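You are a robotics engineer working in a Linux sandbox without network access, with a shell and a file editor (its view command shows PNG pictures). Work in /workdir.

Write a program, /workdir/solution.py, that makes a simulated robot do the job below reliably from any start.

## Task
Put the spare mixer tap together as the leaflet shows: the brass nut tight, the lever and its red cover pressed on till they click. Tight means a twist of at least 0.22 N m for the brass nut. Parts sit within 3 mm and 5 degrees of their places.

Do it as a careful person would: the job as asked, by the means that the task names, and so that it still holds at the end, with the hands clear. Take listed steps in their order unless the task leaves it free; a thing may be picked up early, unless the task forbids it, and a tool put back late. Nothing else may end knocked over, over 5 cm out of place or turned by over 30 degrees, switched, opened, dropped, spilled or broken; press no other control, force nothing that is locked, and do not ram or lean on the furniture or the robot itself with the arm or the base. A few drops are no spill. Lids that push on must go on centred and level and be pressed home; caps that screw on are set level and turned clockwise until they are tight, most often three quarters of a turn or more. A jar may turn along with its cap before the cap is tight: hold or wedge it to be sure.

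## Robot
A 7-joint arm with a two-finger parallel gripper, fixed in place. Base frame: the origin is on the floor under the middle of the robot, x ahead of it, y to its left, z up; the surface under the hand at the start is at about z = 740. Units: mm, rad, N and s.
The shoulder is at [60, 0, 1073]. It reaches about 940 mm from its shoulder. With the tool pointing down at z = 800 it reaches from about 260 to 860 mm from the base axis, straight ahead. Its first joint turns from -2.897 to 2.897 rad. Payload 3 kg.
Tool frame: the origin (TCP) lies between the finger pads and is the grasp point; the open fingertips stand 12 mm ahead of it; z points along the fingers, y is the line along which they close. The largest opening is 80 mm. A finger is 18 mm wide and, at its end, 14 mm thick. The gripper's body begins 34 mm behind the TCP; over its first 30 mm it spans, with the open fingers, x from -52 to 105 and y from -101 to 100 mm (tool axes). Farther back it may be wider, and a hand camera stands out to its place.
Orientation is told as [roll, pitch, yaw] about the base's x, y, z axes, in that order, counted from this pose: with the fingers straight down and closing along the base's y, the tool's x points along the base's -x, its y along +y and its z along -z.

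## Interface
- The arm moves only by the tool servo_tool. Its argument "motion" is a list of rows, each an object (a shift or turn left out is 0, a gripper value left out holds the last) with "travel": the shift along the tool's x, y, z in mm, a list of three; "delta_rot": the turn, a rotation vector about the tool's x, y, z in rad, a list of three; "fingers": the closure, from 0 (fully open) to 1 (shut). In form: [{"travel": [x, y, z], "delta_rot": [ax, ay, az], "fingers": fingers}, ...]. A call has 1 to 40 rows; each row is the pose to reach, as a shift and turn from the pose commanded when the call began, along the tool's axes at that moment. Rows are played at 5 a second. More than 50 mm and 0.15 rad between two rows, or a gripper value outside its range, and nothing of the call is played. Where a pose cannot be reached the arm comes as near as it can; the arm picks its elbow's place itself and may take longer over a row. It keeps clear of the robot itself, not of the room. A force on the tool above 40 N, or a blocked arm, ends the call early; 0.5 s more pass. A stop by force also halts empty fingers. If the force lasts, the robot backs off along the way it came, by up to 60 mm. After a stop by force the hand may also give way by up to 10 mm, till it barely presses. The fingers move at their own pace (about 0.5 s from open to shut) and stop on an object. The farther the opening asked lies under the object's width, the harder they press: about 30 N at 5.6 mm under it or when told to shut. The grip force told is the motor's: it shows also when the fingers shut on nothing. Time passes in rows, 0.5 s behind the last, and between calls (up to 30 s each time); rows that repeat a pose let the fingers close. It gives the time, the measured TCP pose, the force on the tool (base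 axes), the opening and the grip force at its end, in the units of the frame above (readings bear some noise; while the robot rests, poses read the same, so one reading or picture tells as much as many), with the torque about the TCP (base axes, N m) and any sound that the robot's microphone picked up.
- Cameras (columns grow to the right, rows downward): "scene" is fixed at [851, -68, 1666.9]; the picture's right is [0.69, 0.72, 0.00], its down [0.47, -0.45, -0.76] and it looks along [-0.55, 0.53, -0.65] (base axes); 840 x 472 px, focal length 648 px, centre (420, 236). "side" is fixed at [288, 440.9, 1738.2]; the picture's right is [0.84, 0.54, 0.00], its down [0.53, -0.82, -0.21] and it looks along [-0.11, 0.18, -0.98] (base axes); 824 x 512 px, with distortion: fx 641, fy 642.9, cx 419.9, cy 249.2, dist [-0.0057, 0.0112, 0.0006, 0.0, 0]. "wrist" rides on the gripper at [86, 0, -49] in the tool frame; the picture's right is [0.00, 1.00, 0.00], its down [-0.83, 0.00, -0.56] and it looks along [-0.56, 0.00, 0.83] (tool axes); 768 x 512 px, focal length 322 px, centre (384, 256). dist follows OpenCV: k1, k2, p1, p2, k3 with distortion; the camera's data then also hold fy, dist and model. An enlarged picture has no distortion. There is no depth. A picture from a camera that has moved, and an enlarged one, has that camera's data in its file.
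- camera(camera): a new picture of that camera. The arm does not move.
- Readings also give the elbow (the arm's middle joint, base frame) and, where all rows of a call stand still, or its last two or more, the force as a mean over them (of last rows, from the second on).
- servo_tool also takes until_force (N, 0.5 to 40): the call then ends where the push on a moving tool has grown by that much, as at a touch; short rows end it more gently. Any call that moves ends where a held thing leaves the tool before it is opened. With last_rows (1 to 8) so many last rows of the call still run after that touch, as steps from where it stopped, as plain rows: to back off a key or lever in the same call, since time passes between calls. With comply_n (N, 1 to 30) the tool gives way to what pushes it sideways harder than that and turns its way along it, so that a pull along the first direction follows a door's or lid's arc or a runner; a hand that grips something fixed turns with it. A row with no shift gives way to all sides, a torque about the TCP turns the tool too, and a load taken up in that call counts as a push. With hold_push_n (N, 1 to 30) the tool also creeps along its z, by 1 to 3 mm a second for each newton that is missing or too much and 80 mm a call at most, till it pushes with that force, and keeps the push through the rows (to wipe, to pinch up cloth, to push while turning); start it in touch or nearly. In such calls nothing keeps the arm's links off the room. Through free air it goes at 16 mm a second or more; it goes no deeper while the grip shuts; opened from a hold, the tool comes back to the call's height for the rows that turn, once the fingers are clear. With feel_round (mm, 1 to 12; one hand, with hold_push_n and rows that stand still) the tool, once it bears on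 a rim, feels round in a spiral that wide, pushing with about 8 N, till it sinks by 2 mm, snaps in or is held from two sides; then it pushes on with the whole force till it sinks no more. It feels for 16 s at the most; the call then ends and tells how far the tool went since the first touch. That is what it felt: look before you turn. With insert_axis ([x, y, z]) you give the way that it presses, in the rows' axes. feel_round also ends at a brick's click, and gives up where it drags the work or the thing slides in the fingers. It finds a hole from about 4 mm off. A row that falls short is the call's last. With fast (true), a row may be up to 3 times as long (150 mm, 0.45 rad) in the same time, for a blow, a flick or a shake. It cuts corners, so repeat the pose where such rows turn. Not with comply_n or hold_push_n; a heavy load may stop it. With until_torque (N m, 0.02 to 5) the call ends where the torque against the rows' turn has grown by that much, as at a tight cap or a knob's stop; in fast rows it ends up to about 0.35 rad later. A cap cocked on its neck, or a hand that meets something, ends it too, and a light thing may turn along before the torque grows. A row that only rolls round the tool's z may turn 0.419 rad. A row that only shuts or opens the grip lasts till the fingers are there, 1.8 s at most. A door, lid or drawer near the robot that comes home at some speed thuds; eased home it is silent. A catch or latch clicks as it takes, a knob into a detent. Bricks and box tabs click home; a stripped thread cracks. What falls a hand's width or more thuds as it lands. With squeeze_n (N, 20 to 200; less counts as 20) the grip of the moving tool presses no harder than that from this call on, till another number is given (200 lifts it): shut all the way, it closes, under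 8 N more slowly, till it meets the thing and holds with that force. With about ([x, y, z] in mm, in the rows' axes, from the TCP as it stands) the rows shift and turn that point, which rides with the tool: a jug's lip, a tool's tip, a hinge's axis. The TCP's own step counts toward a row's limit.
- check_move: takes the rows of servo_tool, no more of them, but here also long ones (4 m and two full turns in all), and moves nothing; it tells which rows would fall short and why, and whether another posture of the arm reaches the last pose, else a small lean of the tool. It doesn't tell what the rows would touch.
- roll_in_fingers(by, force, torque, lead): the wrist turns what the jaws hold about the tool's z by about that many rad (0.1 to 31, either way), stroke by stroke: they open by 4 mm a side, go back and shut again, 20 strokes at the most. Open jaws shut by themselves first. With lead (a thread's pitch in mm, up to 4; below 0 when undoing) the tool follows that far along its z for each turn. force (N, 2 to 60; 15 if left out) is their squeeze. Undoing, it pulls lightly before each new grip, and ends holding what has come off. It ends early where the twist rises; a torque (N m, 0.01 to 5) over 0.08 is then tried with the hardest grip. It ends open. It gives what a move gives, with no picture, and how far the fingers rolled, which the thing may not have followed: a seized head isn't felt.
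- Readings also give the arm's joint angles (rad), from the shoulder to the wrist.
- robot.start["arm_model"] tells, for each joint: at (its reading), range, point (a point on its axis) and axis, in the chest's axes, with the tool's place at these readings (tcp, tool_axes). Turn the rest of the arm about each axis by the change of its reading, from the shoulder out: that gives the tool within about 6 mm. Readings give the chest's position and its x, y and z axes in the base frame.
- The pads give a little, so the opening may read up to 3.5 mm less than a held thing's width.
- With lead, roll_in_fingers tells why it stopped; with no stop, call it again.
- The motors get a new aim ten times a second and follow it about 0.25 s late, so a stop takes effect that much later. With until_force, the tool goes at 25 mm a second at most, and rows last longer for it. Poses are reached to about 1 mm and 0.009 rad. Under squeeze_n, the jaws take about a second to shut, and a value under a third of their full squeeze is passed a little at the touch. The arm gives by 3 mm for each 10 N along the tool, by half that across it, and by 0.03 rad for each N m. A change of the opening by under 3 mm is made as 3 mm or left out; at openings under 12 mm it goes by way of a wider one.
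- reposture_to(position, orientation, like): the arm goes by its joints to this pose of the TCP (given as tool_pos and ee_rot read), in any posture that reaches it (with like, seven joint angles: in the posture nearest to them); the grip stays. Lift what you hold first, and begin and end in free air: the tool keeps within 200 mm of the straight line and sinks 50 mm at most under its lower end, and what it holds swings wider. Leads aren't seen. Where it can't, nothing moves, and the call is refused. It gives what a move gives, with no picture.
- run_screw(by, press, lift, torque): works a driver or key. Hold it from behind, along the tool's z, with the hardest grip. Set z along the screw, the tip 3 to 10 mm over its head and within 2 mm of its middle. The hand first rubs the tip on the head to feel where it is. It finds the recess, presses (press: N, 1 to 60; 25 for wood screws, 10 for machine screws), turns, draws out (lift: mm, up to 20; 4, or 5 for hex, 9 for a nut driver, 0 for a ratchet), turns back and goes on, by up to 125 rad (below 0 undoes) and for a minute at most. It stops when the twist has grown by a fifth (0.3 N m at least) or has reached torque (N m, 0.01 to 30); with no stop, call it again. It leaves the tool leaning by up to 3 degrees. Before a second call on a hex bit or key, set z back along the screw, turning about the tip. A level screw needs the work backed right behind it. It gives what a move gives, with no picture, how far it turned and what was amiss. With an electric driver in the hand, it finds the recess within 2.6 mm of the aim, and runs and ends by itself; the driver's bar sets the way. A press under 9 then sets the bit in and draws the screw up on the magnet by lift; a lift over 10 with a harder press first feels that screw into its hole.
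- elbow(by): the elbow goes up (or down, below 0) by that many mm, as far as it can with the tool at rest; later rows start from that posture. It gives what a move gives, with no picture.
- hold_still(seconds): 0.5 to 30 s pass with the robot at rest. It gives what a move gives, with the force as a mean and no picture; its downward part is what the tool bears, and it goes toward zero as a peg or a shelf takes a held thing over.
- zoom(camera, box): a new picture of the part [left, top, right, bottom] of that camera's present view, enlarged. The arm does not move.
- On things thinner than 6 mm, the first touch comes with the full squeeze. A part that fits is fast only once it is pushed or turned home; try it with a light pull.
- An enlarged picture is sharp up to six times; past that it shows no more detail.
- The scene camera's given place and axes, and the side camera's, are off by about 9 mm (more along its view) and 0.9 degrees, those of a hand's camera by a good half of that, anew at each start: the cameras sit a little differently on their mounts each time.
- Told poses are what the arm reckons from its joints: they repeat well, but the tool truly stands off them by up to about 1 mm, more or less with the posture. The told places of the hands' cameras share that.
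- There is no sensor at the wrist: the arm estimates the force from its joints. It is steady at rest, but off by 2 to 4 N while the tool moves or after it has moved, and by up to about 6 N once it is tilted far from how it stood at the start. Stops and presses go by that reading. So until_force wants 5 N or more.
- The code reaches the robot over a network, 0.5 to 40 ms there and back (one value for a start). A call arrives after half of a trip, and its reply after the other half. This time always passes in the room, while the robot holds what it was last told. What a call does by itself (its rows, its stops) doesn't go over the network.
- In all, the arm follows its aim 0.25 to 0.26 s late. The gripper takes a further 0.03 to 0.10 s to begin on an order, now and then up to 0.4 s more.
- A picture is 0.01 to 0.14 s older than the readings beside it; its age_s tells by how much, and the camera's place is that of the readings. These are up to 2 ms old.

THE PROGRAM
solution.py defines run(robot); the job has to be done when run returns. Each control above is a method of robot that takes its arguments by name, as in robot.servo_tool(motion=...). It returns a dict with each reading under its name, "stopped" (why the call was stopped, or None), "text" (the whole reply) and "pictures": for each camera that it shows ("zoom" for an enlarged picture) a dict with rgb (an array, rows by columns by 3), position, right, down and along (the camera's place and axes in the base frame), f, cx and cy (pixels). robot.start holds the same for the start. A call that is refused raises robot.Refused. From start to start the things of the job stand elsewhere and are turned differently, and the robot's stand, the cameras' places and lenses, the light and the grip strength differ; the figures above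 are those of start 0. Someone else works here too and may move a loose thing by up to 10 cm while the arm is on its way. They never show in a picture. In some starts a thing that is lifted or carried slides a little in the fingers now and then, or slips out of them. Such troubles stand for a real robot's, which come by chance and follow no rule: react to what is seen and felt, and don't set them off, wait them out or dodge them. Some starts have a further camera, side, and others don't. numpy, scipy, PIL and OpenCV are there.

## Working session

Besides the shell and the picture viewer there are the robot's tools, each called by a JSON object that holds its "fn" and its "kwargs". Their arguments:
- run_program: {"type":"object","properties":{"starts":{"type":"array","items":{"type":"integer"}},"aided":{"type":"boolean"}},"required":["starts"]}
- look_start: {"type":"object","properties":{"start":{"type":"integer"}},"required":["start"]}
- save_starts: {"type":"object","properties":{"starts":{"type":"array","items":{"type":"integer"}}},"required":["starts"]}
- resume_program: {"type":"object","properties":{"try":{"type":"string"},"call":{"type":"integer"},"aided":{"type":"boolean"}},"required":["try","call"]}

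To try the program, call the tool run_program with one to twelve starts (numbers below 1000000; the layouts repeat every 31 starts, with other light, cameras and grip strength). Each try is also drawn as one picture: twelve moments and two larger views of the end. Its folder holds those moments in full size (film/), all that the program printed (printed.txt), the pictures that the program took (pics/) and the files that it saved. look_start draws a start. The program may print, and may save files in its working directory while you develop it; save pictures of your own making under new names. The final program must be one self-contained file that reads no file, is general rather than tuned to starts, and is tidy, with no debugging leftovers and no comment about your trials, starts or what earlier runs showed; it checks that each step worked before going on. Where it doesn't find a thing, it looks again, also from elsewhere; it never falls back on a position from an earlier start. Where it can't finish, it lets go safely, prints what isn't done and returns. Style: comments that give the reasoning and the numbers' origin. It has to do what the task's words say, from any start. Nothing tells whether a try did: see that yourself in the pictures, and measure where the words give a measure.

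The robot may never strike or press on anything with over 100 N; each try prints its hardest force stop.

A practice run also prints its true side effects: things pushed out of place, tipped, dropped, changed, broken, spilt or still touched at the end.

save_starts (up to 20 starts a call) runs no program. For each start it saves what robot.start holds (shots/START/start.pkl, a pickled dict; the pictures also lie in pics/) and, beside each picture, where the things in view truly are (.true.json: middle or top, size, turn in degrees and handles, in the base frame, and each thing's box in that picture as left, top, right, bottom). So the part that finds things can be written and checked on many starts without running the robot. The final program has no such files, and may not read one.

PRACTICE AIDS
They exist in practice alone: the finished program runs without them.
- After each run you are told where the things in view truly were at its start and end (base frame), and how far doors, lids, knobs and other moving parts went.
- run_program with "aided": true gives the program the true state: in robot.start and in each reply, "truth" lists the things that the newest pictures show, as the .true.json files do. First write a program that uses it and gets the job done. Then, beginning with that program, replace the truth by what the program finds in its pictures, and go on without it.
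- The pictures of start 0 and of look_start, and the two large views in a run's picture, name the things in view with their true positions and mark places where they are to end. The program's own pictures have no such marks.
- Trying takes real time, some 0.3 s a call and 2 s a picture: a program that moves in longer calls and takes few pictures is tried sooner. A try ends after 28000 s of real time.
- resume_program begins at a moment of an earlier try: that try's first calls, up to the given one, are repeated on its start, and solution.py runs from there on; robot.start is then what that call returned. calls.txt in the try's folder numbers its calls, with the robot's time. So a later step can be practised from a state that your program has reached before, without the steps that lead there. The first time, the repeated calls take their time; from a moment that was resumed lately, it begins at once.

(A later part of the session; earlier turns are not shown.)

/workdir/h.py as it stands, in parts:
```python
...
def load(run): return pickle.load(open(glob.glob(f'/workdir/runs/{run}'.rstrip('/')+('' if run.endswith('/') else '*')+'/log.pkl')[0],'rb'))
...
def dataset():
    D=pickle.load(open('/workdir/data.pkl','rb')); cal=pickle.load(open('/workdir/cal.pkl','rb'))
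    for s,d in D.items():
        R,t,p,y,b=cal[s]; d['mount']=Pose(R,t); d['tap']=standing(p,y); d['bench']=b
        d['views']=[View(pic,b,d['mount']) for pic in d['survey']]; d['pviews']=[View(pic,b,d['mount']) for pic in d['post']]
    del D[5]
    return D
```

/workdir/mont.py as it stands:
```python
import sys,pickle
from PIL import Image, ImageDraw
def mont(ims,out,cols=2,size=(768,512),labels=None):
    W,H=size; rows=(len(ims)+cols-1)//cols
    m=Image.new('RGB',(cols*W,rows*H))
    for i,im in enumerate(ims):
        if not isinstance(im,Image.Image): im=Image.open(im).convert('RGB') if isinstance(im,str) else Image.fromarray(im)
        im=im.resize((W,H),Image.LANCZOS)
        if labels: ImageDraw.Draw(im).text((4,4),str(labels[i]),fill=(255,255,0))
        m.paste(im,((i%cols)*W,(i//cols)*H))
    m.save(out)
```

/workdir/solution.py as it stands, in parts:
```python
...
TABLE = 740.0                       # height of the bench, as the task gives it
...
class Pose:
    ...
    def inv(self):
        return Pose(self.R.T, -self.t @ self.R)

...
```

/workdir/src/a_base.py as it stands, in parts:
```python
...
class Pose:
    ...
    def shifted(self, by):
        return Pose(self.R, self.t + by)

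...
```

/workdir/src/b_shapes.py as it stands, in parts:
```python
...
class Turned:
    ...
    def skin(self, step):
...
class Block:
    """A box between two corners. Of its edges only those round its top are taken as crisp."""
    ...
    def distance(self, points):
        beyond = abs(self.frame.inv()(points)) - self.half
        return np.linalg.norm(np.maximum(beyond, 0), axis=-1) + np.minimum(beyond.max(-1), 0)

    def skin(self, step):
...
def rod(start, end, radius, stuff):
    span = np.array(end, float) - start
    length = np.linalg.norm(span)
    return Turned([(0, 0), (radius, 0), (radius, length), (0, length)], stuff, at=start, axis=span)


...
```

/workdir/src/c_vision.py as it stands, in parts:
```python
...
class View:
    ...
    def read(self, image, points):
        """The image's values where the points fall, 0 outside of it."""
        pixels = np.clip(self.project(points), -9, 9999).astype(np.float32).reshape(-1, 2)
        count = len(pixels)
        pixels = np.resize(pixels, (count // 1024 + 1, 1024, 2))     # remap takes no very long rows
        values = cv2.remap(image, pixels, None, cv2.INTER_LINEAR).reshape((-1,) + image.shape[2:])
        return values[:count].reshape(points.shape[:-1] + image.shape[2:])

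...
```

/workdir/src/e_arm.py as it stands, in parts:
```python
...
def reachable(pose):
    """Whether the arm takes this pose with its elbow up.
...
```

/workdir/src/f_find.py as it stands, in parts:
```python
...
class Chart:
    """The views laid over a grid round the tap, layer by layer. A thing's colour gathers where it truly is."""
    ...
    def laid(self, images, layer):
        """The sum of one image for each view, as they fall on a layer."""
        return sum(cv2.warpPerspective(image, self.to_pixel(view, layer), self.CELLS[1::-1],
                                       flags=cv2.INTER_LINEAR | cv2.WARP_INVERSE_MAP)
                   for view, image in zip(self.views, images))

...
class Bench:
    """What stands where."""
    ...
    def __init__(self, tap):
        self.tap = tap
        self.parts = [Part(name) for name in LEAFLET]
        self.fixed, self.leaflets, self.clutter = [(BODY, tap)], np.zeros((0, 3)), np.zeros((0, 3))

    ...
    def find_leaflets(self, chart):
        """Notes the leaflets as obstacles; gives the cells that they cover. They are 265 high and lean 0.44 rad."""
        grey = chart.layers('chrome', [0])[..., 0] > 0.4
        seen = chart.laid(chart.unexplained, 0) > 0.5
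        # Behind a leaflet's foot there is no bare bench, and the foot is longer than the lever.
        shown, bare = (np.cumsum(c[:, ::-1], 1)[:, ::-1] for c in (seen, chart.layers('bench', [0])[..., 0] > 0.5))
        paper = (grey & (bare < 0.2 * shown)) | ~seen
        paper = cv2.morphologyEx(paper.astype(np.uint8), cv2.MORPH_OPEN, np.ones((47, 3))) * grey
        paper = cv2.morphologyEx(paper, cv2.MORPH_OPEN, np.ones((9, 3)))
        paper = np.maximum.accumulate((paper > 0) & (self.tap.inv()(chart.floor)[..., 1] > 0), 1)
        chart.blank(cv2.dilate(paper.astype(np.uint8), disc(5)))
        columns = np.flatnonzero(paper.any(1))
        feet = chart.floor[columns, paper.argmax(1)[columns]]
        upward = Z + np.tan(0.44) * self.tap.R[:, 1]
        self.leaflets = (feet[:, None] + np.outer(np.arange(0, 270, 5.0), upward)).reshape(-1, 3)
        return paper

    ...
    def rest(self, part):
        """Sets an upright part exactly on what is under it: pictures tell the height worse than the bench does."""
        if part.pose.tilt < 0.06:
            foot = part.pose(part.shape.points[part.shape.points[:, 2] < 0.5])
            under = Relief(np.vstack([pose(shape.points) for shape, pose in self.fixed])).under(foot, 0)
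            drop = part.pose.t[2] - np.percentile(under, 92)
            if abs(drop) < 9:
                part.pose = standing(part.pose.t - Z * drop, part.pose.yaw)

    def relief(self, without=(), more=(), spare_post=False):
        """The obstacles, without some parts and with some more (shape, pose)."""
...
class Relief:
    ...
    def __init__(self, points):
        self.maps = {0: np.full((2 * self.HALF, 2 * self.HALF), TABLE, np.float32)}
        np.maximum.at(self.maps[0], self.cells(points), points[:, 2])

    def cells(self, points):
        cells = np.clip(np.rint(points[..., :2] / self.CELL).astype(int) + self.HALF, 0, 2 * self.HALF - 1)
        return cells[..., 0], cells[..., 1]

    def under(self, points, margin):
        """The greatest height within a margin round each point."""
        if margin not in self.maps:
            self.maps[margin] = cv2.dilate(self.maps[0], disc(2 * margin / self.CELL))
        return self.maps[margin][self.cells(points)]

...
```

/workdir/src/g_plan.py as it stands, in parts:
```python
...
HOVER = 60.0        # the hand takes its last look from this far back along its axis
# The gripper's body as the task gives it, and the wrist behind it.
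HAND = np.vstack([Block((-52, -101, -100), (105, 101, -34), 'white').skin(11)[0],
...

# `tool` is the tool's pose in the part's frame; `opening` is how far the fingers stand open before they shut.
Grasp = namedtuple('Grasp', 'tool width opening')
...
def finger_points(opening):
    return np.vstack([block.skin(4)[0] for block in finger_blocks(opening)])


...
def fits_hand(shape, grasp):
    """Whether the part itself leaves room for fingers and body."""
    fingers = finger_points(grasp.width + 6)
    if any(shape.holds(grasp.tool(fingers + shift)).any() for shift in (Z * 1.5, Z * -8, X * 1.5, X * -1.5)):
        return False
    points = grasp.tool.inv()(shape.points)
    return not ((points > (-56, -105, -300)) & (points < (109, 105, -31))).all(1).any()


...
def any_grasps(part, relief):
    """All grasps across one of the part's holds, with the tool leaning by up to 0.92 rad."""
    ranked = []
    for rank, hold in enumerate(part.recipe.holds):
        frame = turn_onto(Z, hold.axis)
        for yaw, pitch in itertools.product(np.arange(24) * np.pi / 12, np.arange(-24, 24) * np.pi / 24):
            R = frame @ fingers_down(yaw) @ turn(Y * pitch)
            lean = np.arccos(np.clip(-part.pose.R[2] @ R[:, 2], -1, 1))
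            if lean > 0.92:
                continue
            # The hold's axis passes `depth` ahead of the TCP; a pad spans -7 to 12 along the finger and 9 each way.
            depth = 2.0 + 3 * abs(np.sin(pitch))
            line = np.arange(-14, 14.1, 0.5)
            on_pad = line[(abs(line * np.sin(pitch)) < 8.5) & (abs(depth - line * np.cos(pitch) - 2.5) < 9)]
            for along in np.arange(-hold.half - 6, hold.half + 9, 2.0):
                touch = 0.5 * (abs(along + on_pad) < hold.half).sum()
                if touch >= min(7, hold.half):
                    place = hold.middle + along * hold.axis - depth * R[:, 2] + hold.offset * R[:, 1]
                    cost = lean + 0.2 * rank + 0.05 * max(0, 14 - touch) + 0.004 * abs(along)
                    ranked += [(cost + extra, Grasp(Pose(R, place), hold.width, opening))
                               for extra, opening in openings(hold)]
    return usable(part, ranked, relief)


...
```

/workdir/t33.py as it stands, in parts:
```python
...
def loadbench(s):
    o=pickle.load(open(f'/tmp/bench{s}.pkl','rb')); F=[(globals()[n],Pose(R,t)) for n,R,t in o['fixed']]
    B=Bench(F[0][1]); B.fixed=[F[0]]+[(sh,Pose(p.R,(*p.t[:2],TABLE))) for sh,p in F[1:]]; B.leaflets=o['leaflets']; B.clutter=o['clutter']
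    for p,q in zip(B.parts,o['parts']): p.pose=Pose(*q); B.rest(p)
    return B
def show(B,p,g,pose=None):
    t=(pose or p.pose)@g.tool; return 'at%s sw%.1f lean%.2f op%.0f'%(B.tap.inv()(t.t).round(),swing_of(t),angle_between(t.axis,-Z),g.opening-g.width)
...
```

View /tmp/m.png

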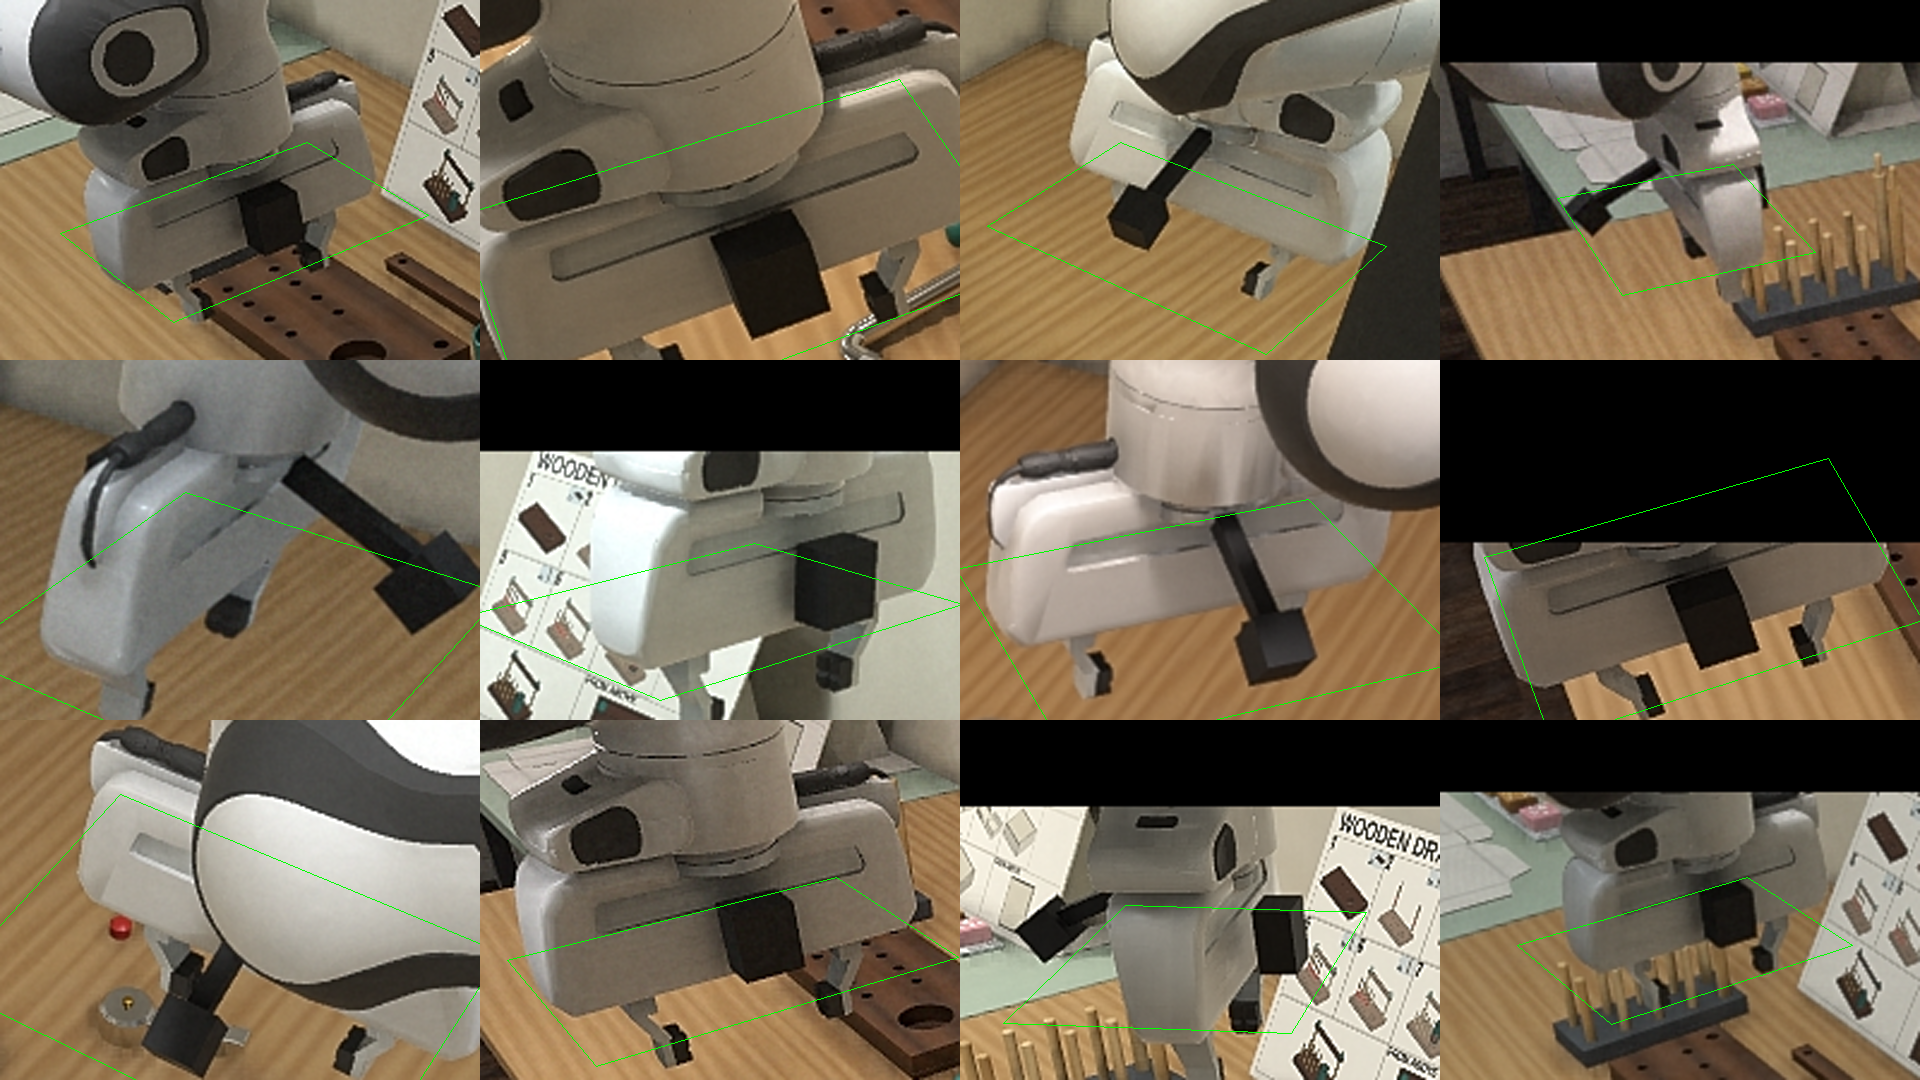

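```bash
cd /workdir && python - <<'E'
s=open('src/g_plan.py').read()
a=s.index("# The gripper's body as the task"); b=s.index("# `tool` is the tool's pose")
s=s[:a]+'''# The gripper's body within the span that the task gives: a slim housing, the cameras across it, and the wrist.
HOUSING = (Block((-33, -101, -130), (33, 101, -34), 'white'), Block((-52, -21, -105), (105, 21, -34), 'black'))
HAND = np.vstack([b.skin(10)[0] for b in HOUSING] + [rod((0, 0, -260), (0, 0, -105), 90, 'white').skin(16)[0]])

'''+s[b:]
s=s.replace('''    points = grasp.tool.inv()(shape.points)
    return not ((points > (-56, -105, -300)) & (points < (109, 105, -31))).all(1).any()
''','''    return min(block.distance(grasp.tool.inv()(shape.points)).min() for block in HOUSING) > 3
''')
s=s.replace('''            for along in np.arange(-hold.half - 6, hold.half + 9, 2.0):''','''            for along in np.arange(-hold.half - 6, hold.half + 11, 1 + hold.half // 15):''')
s=s.replace("if touch >= min(7, hold.half):","if touch >= min(7, 0.9 * hold.half):")
open('src/g_plan.py','w').write(s)
s=open('src/f_find.py').read()
s=s.replace('''        self.maps = {0: np.full((2 * self.HALF, 2 * self.HALF), TABLE, np.float32)}
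        np.maximum.at(self.maps[0], self.cells(points), points[:, 2])
''','''        heights = np.full((2 * self.HALF, 2 * self.HALF), TABLE, np.float32)
        np.maximum.at(heights, self.cells(points), points[:, 2])
        self.maps = {0: cv2.morphologyEx(heights, cv2.MORPH_CLOSE, np.ones((3, 3)))}       # fills in between points
''')
open('src/f_find.py','w').write(s)
E
export OMP_NUM_THREADS=1; (python t33.py 0 1 2 3 4 6 7 > /tmp/a.txt 2>&1 & python t33.py 8 9 10 11 12 13 14 15 > /tmp/b.txt 2>&1; wait; cat /tmp/a.txt /tmp/b.txt | grep -v "direct.*op16" | cut -c1-170)
```

```text
== 0
   cartridge move at[236.  70.  49.] sw-1.0 lean0.13 op16 part [-0.  0. 48.] [0. 1. 0.] -> at[ 267. -209.   49.] sw-1.0 lean0.13 op16 tilt 0.00 0.6s
   lever NO PLAN [ 99. 181.   0.] 864.0 1.5s
== 1
   spout move at[-324.  -75.   26.] sw-0.2 lean0.24 op16 part [-61.  -5.  43.] [0.38 0.26 0.89] -> at[ 109. -216.   27.] sw-1.7 lean0.24 op16 tilt 1.57 2.8s
   spout move at[ 172. -221.   31.] sw0.5 lean0.80 op16 part [ 1. -3. 53.] [-0.97 -0.26  0.  ] -> at[ 153. -166.   58.] sw2.7 lean0.75 op16 tilt 0.26 10.5s
   red cover move at[ 49. 164.  13.] sw-0.0 lean0.13 op16 part [-0. -0. 13.] [-0.97  0.26  0.  ] -> at[ 335. -169.   13.] sw-0.0 lean0.13 op16 tilt 0.00 0.3s
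== 2
   plinth ring move at[-14. 125.  13.] sw-0.7 lean0.13 op16 part [-0. -0. 13.] [-0.71  0.71  0.  ] -> at[  50. -240.   13.] sw-0.7 lean0.13 op16 tilt 0.00 0.5s
   spout move at[-316.  -87.   25.] sw-0.1 lean0.24 op16 part [-61.  -5.  43.] [0.38 0.26 0.89] -> at[-205. -234.   26.] sw-1.7 lean0.24 op16 tilt 1.57 2.6s
   spout move at[-159. -189.   31.] sw0.5 lean0.67 op16 part [ 1. -3. 61.] [-0.97 -0.26  0.  ] -> at[-316. -201.   66.] sw3.1 lean0.87 op16 tilt 0.26 8.7s
   slip ring NO PLAN [-198.  127.   20.] 795.0 0.3s
== 3
== 4
   lever move at[196.  37.  20.] sw0.8 lean0.00 op16 part [ 0.  0. 20.] [ 0.5   0.87 -0.  ] -> at[212.  -7.  20.] sw0.7 lean0.00 op16 tilt 0.00 0.3s
== 6
   plinth ring NO PLAN [  77. -135.   -1.] 573.0 0.7s
   cartridge move at[187. 104.  48.] sw-0.6 lean0.13 op16 part [-0. -0. 48.] [-0.5   0.87  0.  ] -> at[ 297. -181.   48.] sw-0.6 lean0.13 op16 tilt 0.00 0.6s
   red cover move at[295.  95.  15.] sw2.7 lean0.52 op16 part [-2. -1. 16.] [ 0.5  -0.87 -0.  ] -> at[-122. -201.   15.] sw1.1 lean0.52 op16 tilt 0.00 0.6s
== 7
   red cover move at[236. 205.  16.] sw3.1 lean0.52 op16 part [-0. -2. 16.] [ 0.97 -0.26 -0.  ] -> at[423. -97.  16.] sw3.1 lean0.52 op16 tilt 0.00 0.6s
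== 8
   red cover move at[112. 126.  14.] sw0.0 lean0.26 op16 part [-0. -1. 15.] [-0.97  0.26  0.  ] -> at[ 350. -237.   14.] sw0.0 lean0.26 op16 tilt 0.00 0.3s
== 9
   plinth ring move at[124. 143.  15.] sw0.6 lean0.26 op16 part [ 0. -1. 15.] [-0.97 -0.26  0.  ] -> at[ 153. -166.   15.] sw0.6 lean0.26 op16 tilt 0.00 0.4s
   dome cover move at[ 27. 147.  15.] sw2.6 lean0.13 op16 part [-0. -0. 14.] [ 0.71 -0.71 -0.  ] -> at[ 316. -209.   15.] sw2.6 lean0.13 op16 tilt 0.00 0.8s
   red cover NO PLAN [309. 109.   1.] 909.0 1.0s
== 10
   plinth ring move at[198.   5.  13.] sw2.1 lean0.13 op16 part [-0.  0. 13.] [-0. -1.  0.] -> at[ 151. -145.   13.] sw2.1 lean0.13 op16 tilt 0.00 0.3s
   cartridge move at[ -8. 163.  54.] sw-0.5 lean0.52 op16 part [-1. -1. 54.] [-0.71  0.71  0.  ] -> at[-105. -243.   54.] sw-0.9 lean0.52 op16 tilt 0.00 2.1s
   dome cover move at[101.  65.  23.] sw0.2 lean0.13 op16 part [-0. -0. 23.] [-0.97  0.26  0.  ] -> at[ 268. -254.   23.] sw0.2 lean0.13 op16 tilt 0.00 0.5s
   red cover move at[-80. 167.  15.] sw3.0 lean0.39 op16 part [-0. -1. 15.] [ 0.97 -0.26 -0.  ] -> at[-256. -229.   15.] sw2.7 lean0.39 op16 tilt 0.00 0.6s
== 11
== 12
   spout move at[-339.  -59.   27.] sw-0.2 lean0.07 op16 part [-60.  -5.  40.] [ 0.4  -0.    0.92] -> at[-150. -218.   27.] sw-1.7 lean0.07 op16 tilt 1.55 1.8s
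   spout move at[-101. -178.   33.] sw0.4 lean0.65 op16 part [ 0. -3. 61.] [-1.  0.  0.] -> at[ 282. -173.   67.] sw2.9 lean0.80 op16 tilt 0.31 7.1s
   red cover NO PLAN [144. 160.  -1.] 843.0 0.8s
== 13
   slip ring NO PLAN [-175.  137.   20.] 828.0 0.3s
   spout NO PLAN [-323.   69.   28.] 812.0 1.3s
   lever move at[327. 140.  18.] sw3.1 lean0.13 op16 part [-0. -0. 18.] [ 0.5  -0.87 -0.  ] -> at[458. -82.  18.] sw3.1 lean0.13 op16 tilt 0.00 0.5s
== 14
   lever NO PLAN [203. 251.   0.] 900.0 1.4s
== 15
   base seal NO PLAN [-165.  -21.   12.] 647.0 0.5s
   lever move at[314. 107.  18.] sw3.2 lean0.39 op16 part [-1.  1. 18.] [-0.5  -0.87  0.  ] -> at[ 372. -138.   18.] sw3.2 lean0.39 op16 tilt 0.00 0.9s
   red cover move at[ 51. 170.  13.] sw-0.1 lean0.13 op16 part [-0. -0. 13.] [-0.97  0.26  0.  ] -> at[-223. -205.   13.] sw-1.3 lean0.13 op16 tilt 0.00 0.4s
```

```bash
cd /workdir && cat > t35.py <<'E'
__name__='x'; exec(open('t33.py').read())
import collections
def usable(part, ranked, relief):
    C=collections.Counter(); ex={}
    for cost,g in ranked:
        tool=part.pose@g.tool
        if not reachable(tool): C['unreach']+=1; continue
        if not reachable(tool.shifted(-HOVER*tool.axis)): C['hover']+=1; continue
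        a=relief.gap(tool(finger_points(g.width)),2); b=min(relief.gap(tool.shifted(-k*tool.axis)(finger_points(g.opening)),3) for k in (0,12,30,60)); c=min(relief.gap(tool.shifted(-k*tool.axis)(HAND),8) for k in (0,12,30,60))
        key=('shut ' if a<.2 else '')+('open ' if b<.2 else '')+('body ' if c<4 else '')+('' if fits_hand(part.shape,g) else 'self'); C[key]+=1
        sc=min(a,b,c-4)
        if key not in ex or ex[key][0]<sc: ex[key]=(round(float(sc),1),show(B,part,g),g.tool.t.round(1))
    print(C)
    for k,v in ex.items(): print('    ',k,v)
    return []
for s,i in ((2,4),(13,4),(0,8),(14,8),(9,9),(12,9),(13,3),(15,0)):
    B=loadbench(s); p=B.parts[i]
    if i==4 and np.linalg.norm(B.parts[2].pose.t[:2])>np.linalg.norm(p.pose.t[:2]): p=B.parts[2]
    print('==',s,p.name,p.pose.t,B.tap.inv()(p.pose.t),round(np.degrees(p.pose.yaw-B.tap.yaw)),'board',B.fixed[1][1].inv()(p.pose.t)); any_grasps(p,B.relief([p]))
E
OMP_NUM_THREADS=1 python t35.py
```

```text
== 2 slip ring [-18.78 794.76 760.  ] [-198.06  126.65   20.04] 0 board [45.   90.21 20.  ]
Counter({'unreach': 10098, 'shut open body ': 1369, 'body ': 610, 'shut open ': 483, '': 460, 'hover': 236, 'shut body ': 21, 'shut ': 19})
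     shut open body  (-1.1, 'at[-196.  126.   27.] sw1.2 lean0.52 op16', array([ 1.7, -0.5,  7. ]))
     shut body  (-5.6, 'at[-199.  125.   34.] sw2.3 lean0.52 op16', array([-1.2, -1.2, 14. ]))
     body  (-0.0, 'at[-198.  126.   32.] sw-0.1 lean0.26 op16', array([ 0. , -0.7, 11.7]))
     shut open  (0.1, 'at[-199.  125.   27.] sw2.5 lean0.52 op8', array([-0.9, -1.5,  7. ]))
      (8.3, 'at[-198.  126.   33.] sw-0.6 lean0.13 op16', array([-0.2, -0.3, 13.4]))
     shut  (-0.1, 'at[-196.  126.   28.] sw1.2 lean0.52 op16', array([ 1.7, -0.5,  8. ]))
== 13 slip ring [431.25 706.84 760.  ] [-175.2   137.48   19.95] 0 board [44.74 90.42 20.  ]
Counter({'unreach': 10242, 'shut open body ': 1211, 'body ': 550, '': 500, 'shut open ': 497, 'hover': 264, 'shut ': 25, 'shut body ': 7})
     body  (-0.0, 'at[-176.  137.   32.] sw-0.8 lean0.26 op16', array([-0.4, -0.6, 11.7]))
      (8.3, 'at[-175.  137.   33.] sw-1.1 lean0.13 op16', array([-0.2, -0.2, 13.4]))
     shut open body  (-1.1, 'at[-174.  136.   27.] sw0.5 lean0.52 op16', array([ 1.2, -1.2,  7. ]))
     shut open  (0.1, 'at[-175.  136.   27.] sw3.1 lean0.52 op8', array([ 0.5, -1.7,  7. ]))
     shut body  (-5.9, 'at[-173.  136.   35.] sw0.7 lean0.65 op16', array([ 2. , -1.2, 15. ]))
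     shut  (-0.1, 'at[-174.  136.   28.] sw0.5 lean0.52 op16', array([ 1.2, -1.2,  8. ]))
== 0 lever [329.67 799.   740.  ] [ 99.01 180.54   0.48] 177 board [329.43 126.38  -0.  ]
Counter({'unreach': 18234, 'body self': 734, 'shut open body self': 674, 'shut open body ': 572, 'body ': 168, 'hover': 80, 'self': 72, 'shut open self': 10})
     shut open body  (-7.9, 'at[ 98. 179.   8.] sw2.9 lean0.52 op8', array([0.9, 1.5, 7. ]))
     body  (-14.4, 'at[ 97. 179.  28.] sw2.6 lean0.65 op16', array([ 1.6,  1.6, 27. ]))
     body self (-0.0, 'at[ 98. 180.  27.] sw2.9 lean0.39 op16', array([ 0.6,  1. , 26.9]))
     shut open body self (-2.6, 'at[ 99. 179.  12.] sw0.0 lean0.39 op16', array([ 0.3,  1.2, 11.9]))
     shut open self (0.1, 'at[ 98. 179.  16.] sw2.9 lean0.52 op8', array([ 0.9,  1.5, 15. ]))
     self (12.4, 'at[ 99. 179.  27.] sw0.0 lean0.39 op16', array([ 0.3,  1.2, 26.9]))
== 14 lever [ 869.46 -233.4   740.  ] [203.47 251.04   0.36] 243 board [366.29 232.7   -0.  ]
Counter({'unreach': 18164, 'shut open body ': 1810, 'open body ': 398, 'body ': 110, 'body self': 42, 'shut open body self': 20})
     shut open body  (-12.0, 'at[204. 249.  15.] sw0.6 lean0.52 op16', array([ 1.2,  1.2, 15. ]))
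     open body  (-13.9, 'at[204. 249.  27.] sw0.3 lean0.65 op16', array([ 2. ,  1.2, 27. ]))
     shut open body self (-43.9, 'at[204. 249.  -3.] sw0.3 lean0.65 op16', array([ 2. ,  1.2, -3. ]))
     body  (-6.0, 'at[204. 249.  21.] sw0.6 lean0.52 op16', array([ 1.2,  1.2, 21. ]))
     body self (-0.0, 'at[204. 249.  27.] sw0.6 lean0.52 op16', array([ 1.2,  1.2, 27. ]))
== 9 red cover [539.71 731.04 740.  ] [309.42 109.01   0.62] 0 board [532.92 156.34  -0.  ]
Counter({'unreach': 14848, 'shut open body ': 68, 'body ': 60})
     body  (-7.2, 'at[308. 106.  19.] sw3.2 lean0.79 op16', array([-1.5, -2.5, 17.9]))
     shut open body  (-10.2, 'at[308. 106.  16.] sw3.2 lean0.79 op16', array([-1.5, -2.5, 14.9]))
== 12 red cover [323.57 778.18 740.  ] [143.5  159.54  -0.57] 0 board [332.27 205.49   0.  ]
Counter({'unreach': 12580, 'shut open body ': 1928, 'body ': 292, 'hover': 144, 'open body ': 32})
     shut open body  (-9.5, 'at[143. 159.  13.] sw0.1 lean0.26 op16', array([-0.2, -0.7, 13.7]))
     body  (-6.5, 'at[143. 159.  16.] sw0.1 lean0.26 op16', array([-0.2, -0.7, 16.7]))
     open body  (-64.4, 'at[142. 157.  18.] sw2.9 lean0.92 op16', array([-1.7, -3. , 18.7]))
== 13 spout [278.06 762.65 767.63] [-323.02   68.71   27.58] -90 board [-89.06  -2.74  27.63]
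Counter({'unreach': 15742, 'body self': 677, 'shut open body ': 453, 'shut open body self': 437, 'open body self': 421, 'body ': 68, 'hover': 32, 'shut body self': 29, 'open body ': 14, 'shut body ': 11})
     shut open body  (-20.3, 'at[-327.   68.   32.] sw1.1 lean0.45 op8', array([1.1, 4.3, 4.2]))
     shut open body self (-27.5, 'at[-329.   68.   32.] sw1.1 lean0.58 op8', array([1. , 3.8, 5.7]))
     open body self (-14.2, 'at[-332.   68.   33.] sw1.1 lean0.33 op16', array([1.2, 4.6, 8.7]))
     body self (-7.2, 'at[-337.   69.   33.] sw1.0 lean0.45 op16', array([-0. ,  4.4, 14.2]))
     shut body self (-67.7, 'at[-371.   69.   34.] sw1.0 lean0.58 op8', array([ 1. ,  3.8, 47.7]))
     open body  (-14.3, 'at[-328.   68.   32.] sw1.1 lean0.33 op16', array([1.2, 4.6, 4.7]))
     body  (-9.0, 'at[-326.   68.   33.] sw1.1 lean0.22 op8', array([1.3, 4.8, 3.4]))
     shut body  (-74.4, 'at[-376.   69.   35.] sw1.0 lean0.22 op16', array([ 1.3,  4.8, 53.4]))
== 15 base seal [432.08 481.09 752.  ] [-164.97  -20.83   11.89] 0 board [ 45.04 -89.13  12.  ]
Counter({'unreach': 5650, 'shut open body self': 5152, 'shut open body ': 1324, 'shut open self': 528, 'hover': 446, 'shut open ': 196})
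     shut open body self (-7.1, 'at[-183.   -3.   25.] sw-0.9 lean0.13 op16', array([-17.8,  17.4,  13.4]))
     shut open body  (-8.0, 'at[-188.  -12.   27.] sw-0.4 lean0.65 op8', array([-23.4,   8.7,  15. ]))
     shut open  (-7.0, 'at[-141.  -14.   25.] sw3.3 lean0.00 op8', array([24.1,  6.4, 13. ]))
     shut open self (-7.1, 'at[-140.  -20.   26.] sw3.1 lean0.26 op16', array([24.9,  0.7, 13.7]))
```

```bash
cd /workdir && python - <<'E'
s=open('src/f_find.py').read()
s=s.replace(".under(foot, 0)",".under(foot, 4)").replace("np.percentile(under, 92)","np.percentile(under, 85)")
s=s.replace('''        heights = np.full((2 * self.HALF, 2 * self.HALF), TABLE, np.float32)
        np.maximum.at(heights, self.cells(points), points[:, 2])
        self.maps = {0: cv2.morphologyEx(heights, cv2.MORPH_CLOSE, np.ones((3, 3)))}       # fills in between points
''','''        heights = np.full((2 * self.HALF, 2 * self.HALF), TABLE, np.float32)
        np.maximum.at(heights, self.cells(points), points[:, 2])
        self.maps = {0: cv2.morphologyEx(heights, cv2.MORPH_CLOSE, np.ones((4, 4)))}       # fills in between points
''').replace("np.ones((4, 4)))}       # fills","np.ones((3, 3)))}       # fills")
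a=s.index("        columns = np.flatnonzero(paper.any(1))"); b=s.index("        upward = Z +")
s=s[:a]+'''        # Seen from aside, a leaflet's top covers bench beyond its ends. There the border of the paper runs steeply.
        first = np.where(paper.any(1), paper.argmax(1), -1)
        even = maximum_filter(first, 7) + maximum_filter(-first, 7) <= 2
        columns = np.flatnonzero(maximum_filter(even & (first >= 0), 7))
        feet = chart.floor[columns, first[columns]]
'''+s[b:]
s=s.replace("np.arange(0, 270, 5.0), upward)","np.arange(0, 270, 4.0), upward)")
open('src/f_find.py','w').write(s)
E
cat > t31.py <<'E'
exec(open('h.py').read())
D=dataset(); ims=[]
for s,d in D.items():
    ch=Chart(d['views'],d['tap']); B=Bench(d['tap'])
    n=ch.laid(ch.unexplained,0); im=ch.laid([v.rgb.astype(np.float32)*u[...,None] for v,u in zip(d['views'],ch.unexplained)],0)/np.maximum(n,1e-3)[...,None]
    paper=B.find_leaflets(ch); c=np.clip(np.rint(ch.frame.inv()(B.leaflets)[:,:2]/3).astype(int),0,[479,289]); im[c[:,0],c[:,1]]=im[c[:,0],c[:,1]]*.6+[0,0,100]
    im=np.ascontiguousarray(im.astype(np.uint8).transpose(1,0,2)[::-1])[:150]; cv2.putText(im,str(s),(5,25),0,.8,(0,255,0),2); ims.append(im); d.clear()
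    o=pickle.load(open(f'/tmp/bench{s}.pkl','rb')); o['leaflets']=B.leaflets; pickle.dump(o,open(f'/tmp/bench{s}.pkl','wb'))
ims.append(im*0)
cv2.imwrite('/tmp/m.png',np.vstack([np.hstack(ims[k:k+4]) for k in (0,4,8,12)])[...,::-1])
E
OMP_NUM_THREADS=1 python t31.py
```

```text
(no output)
```

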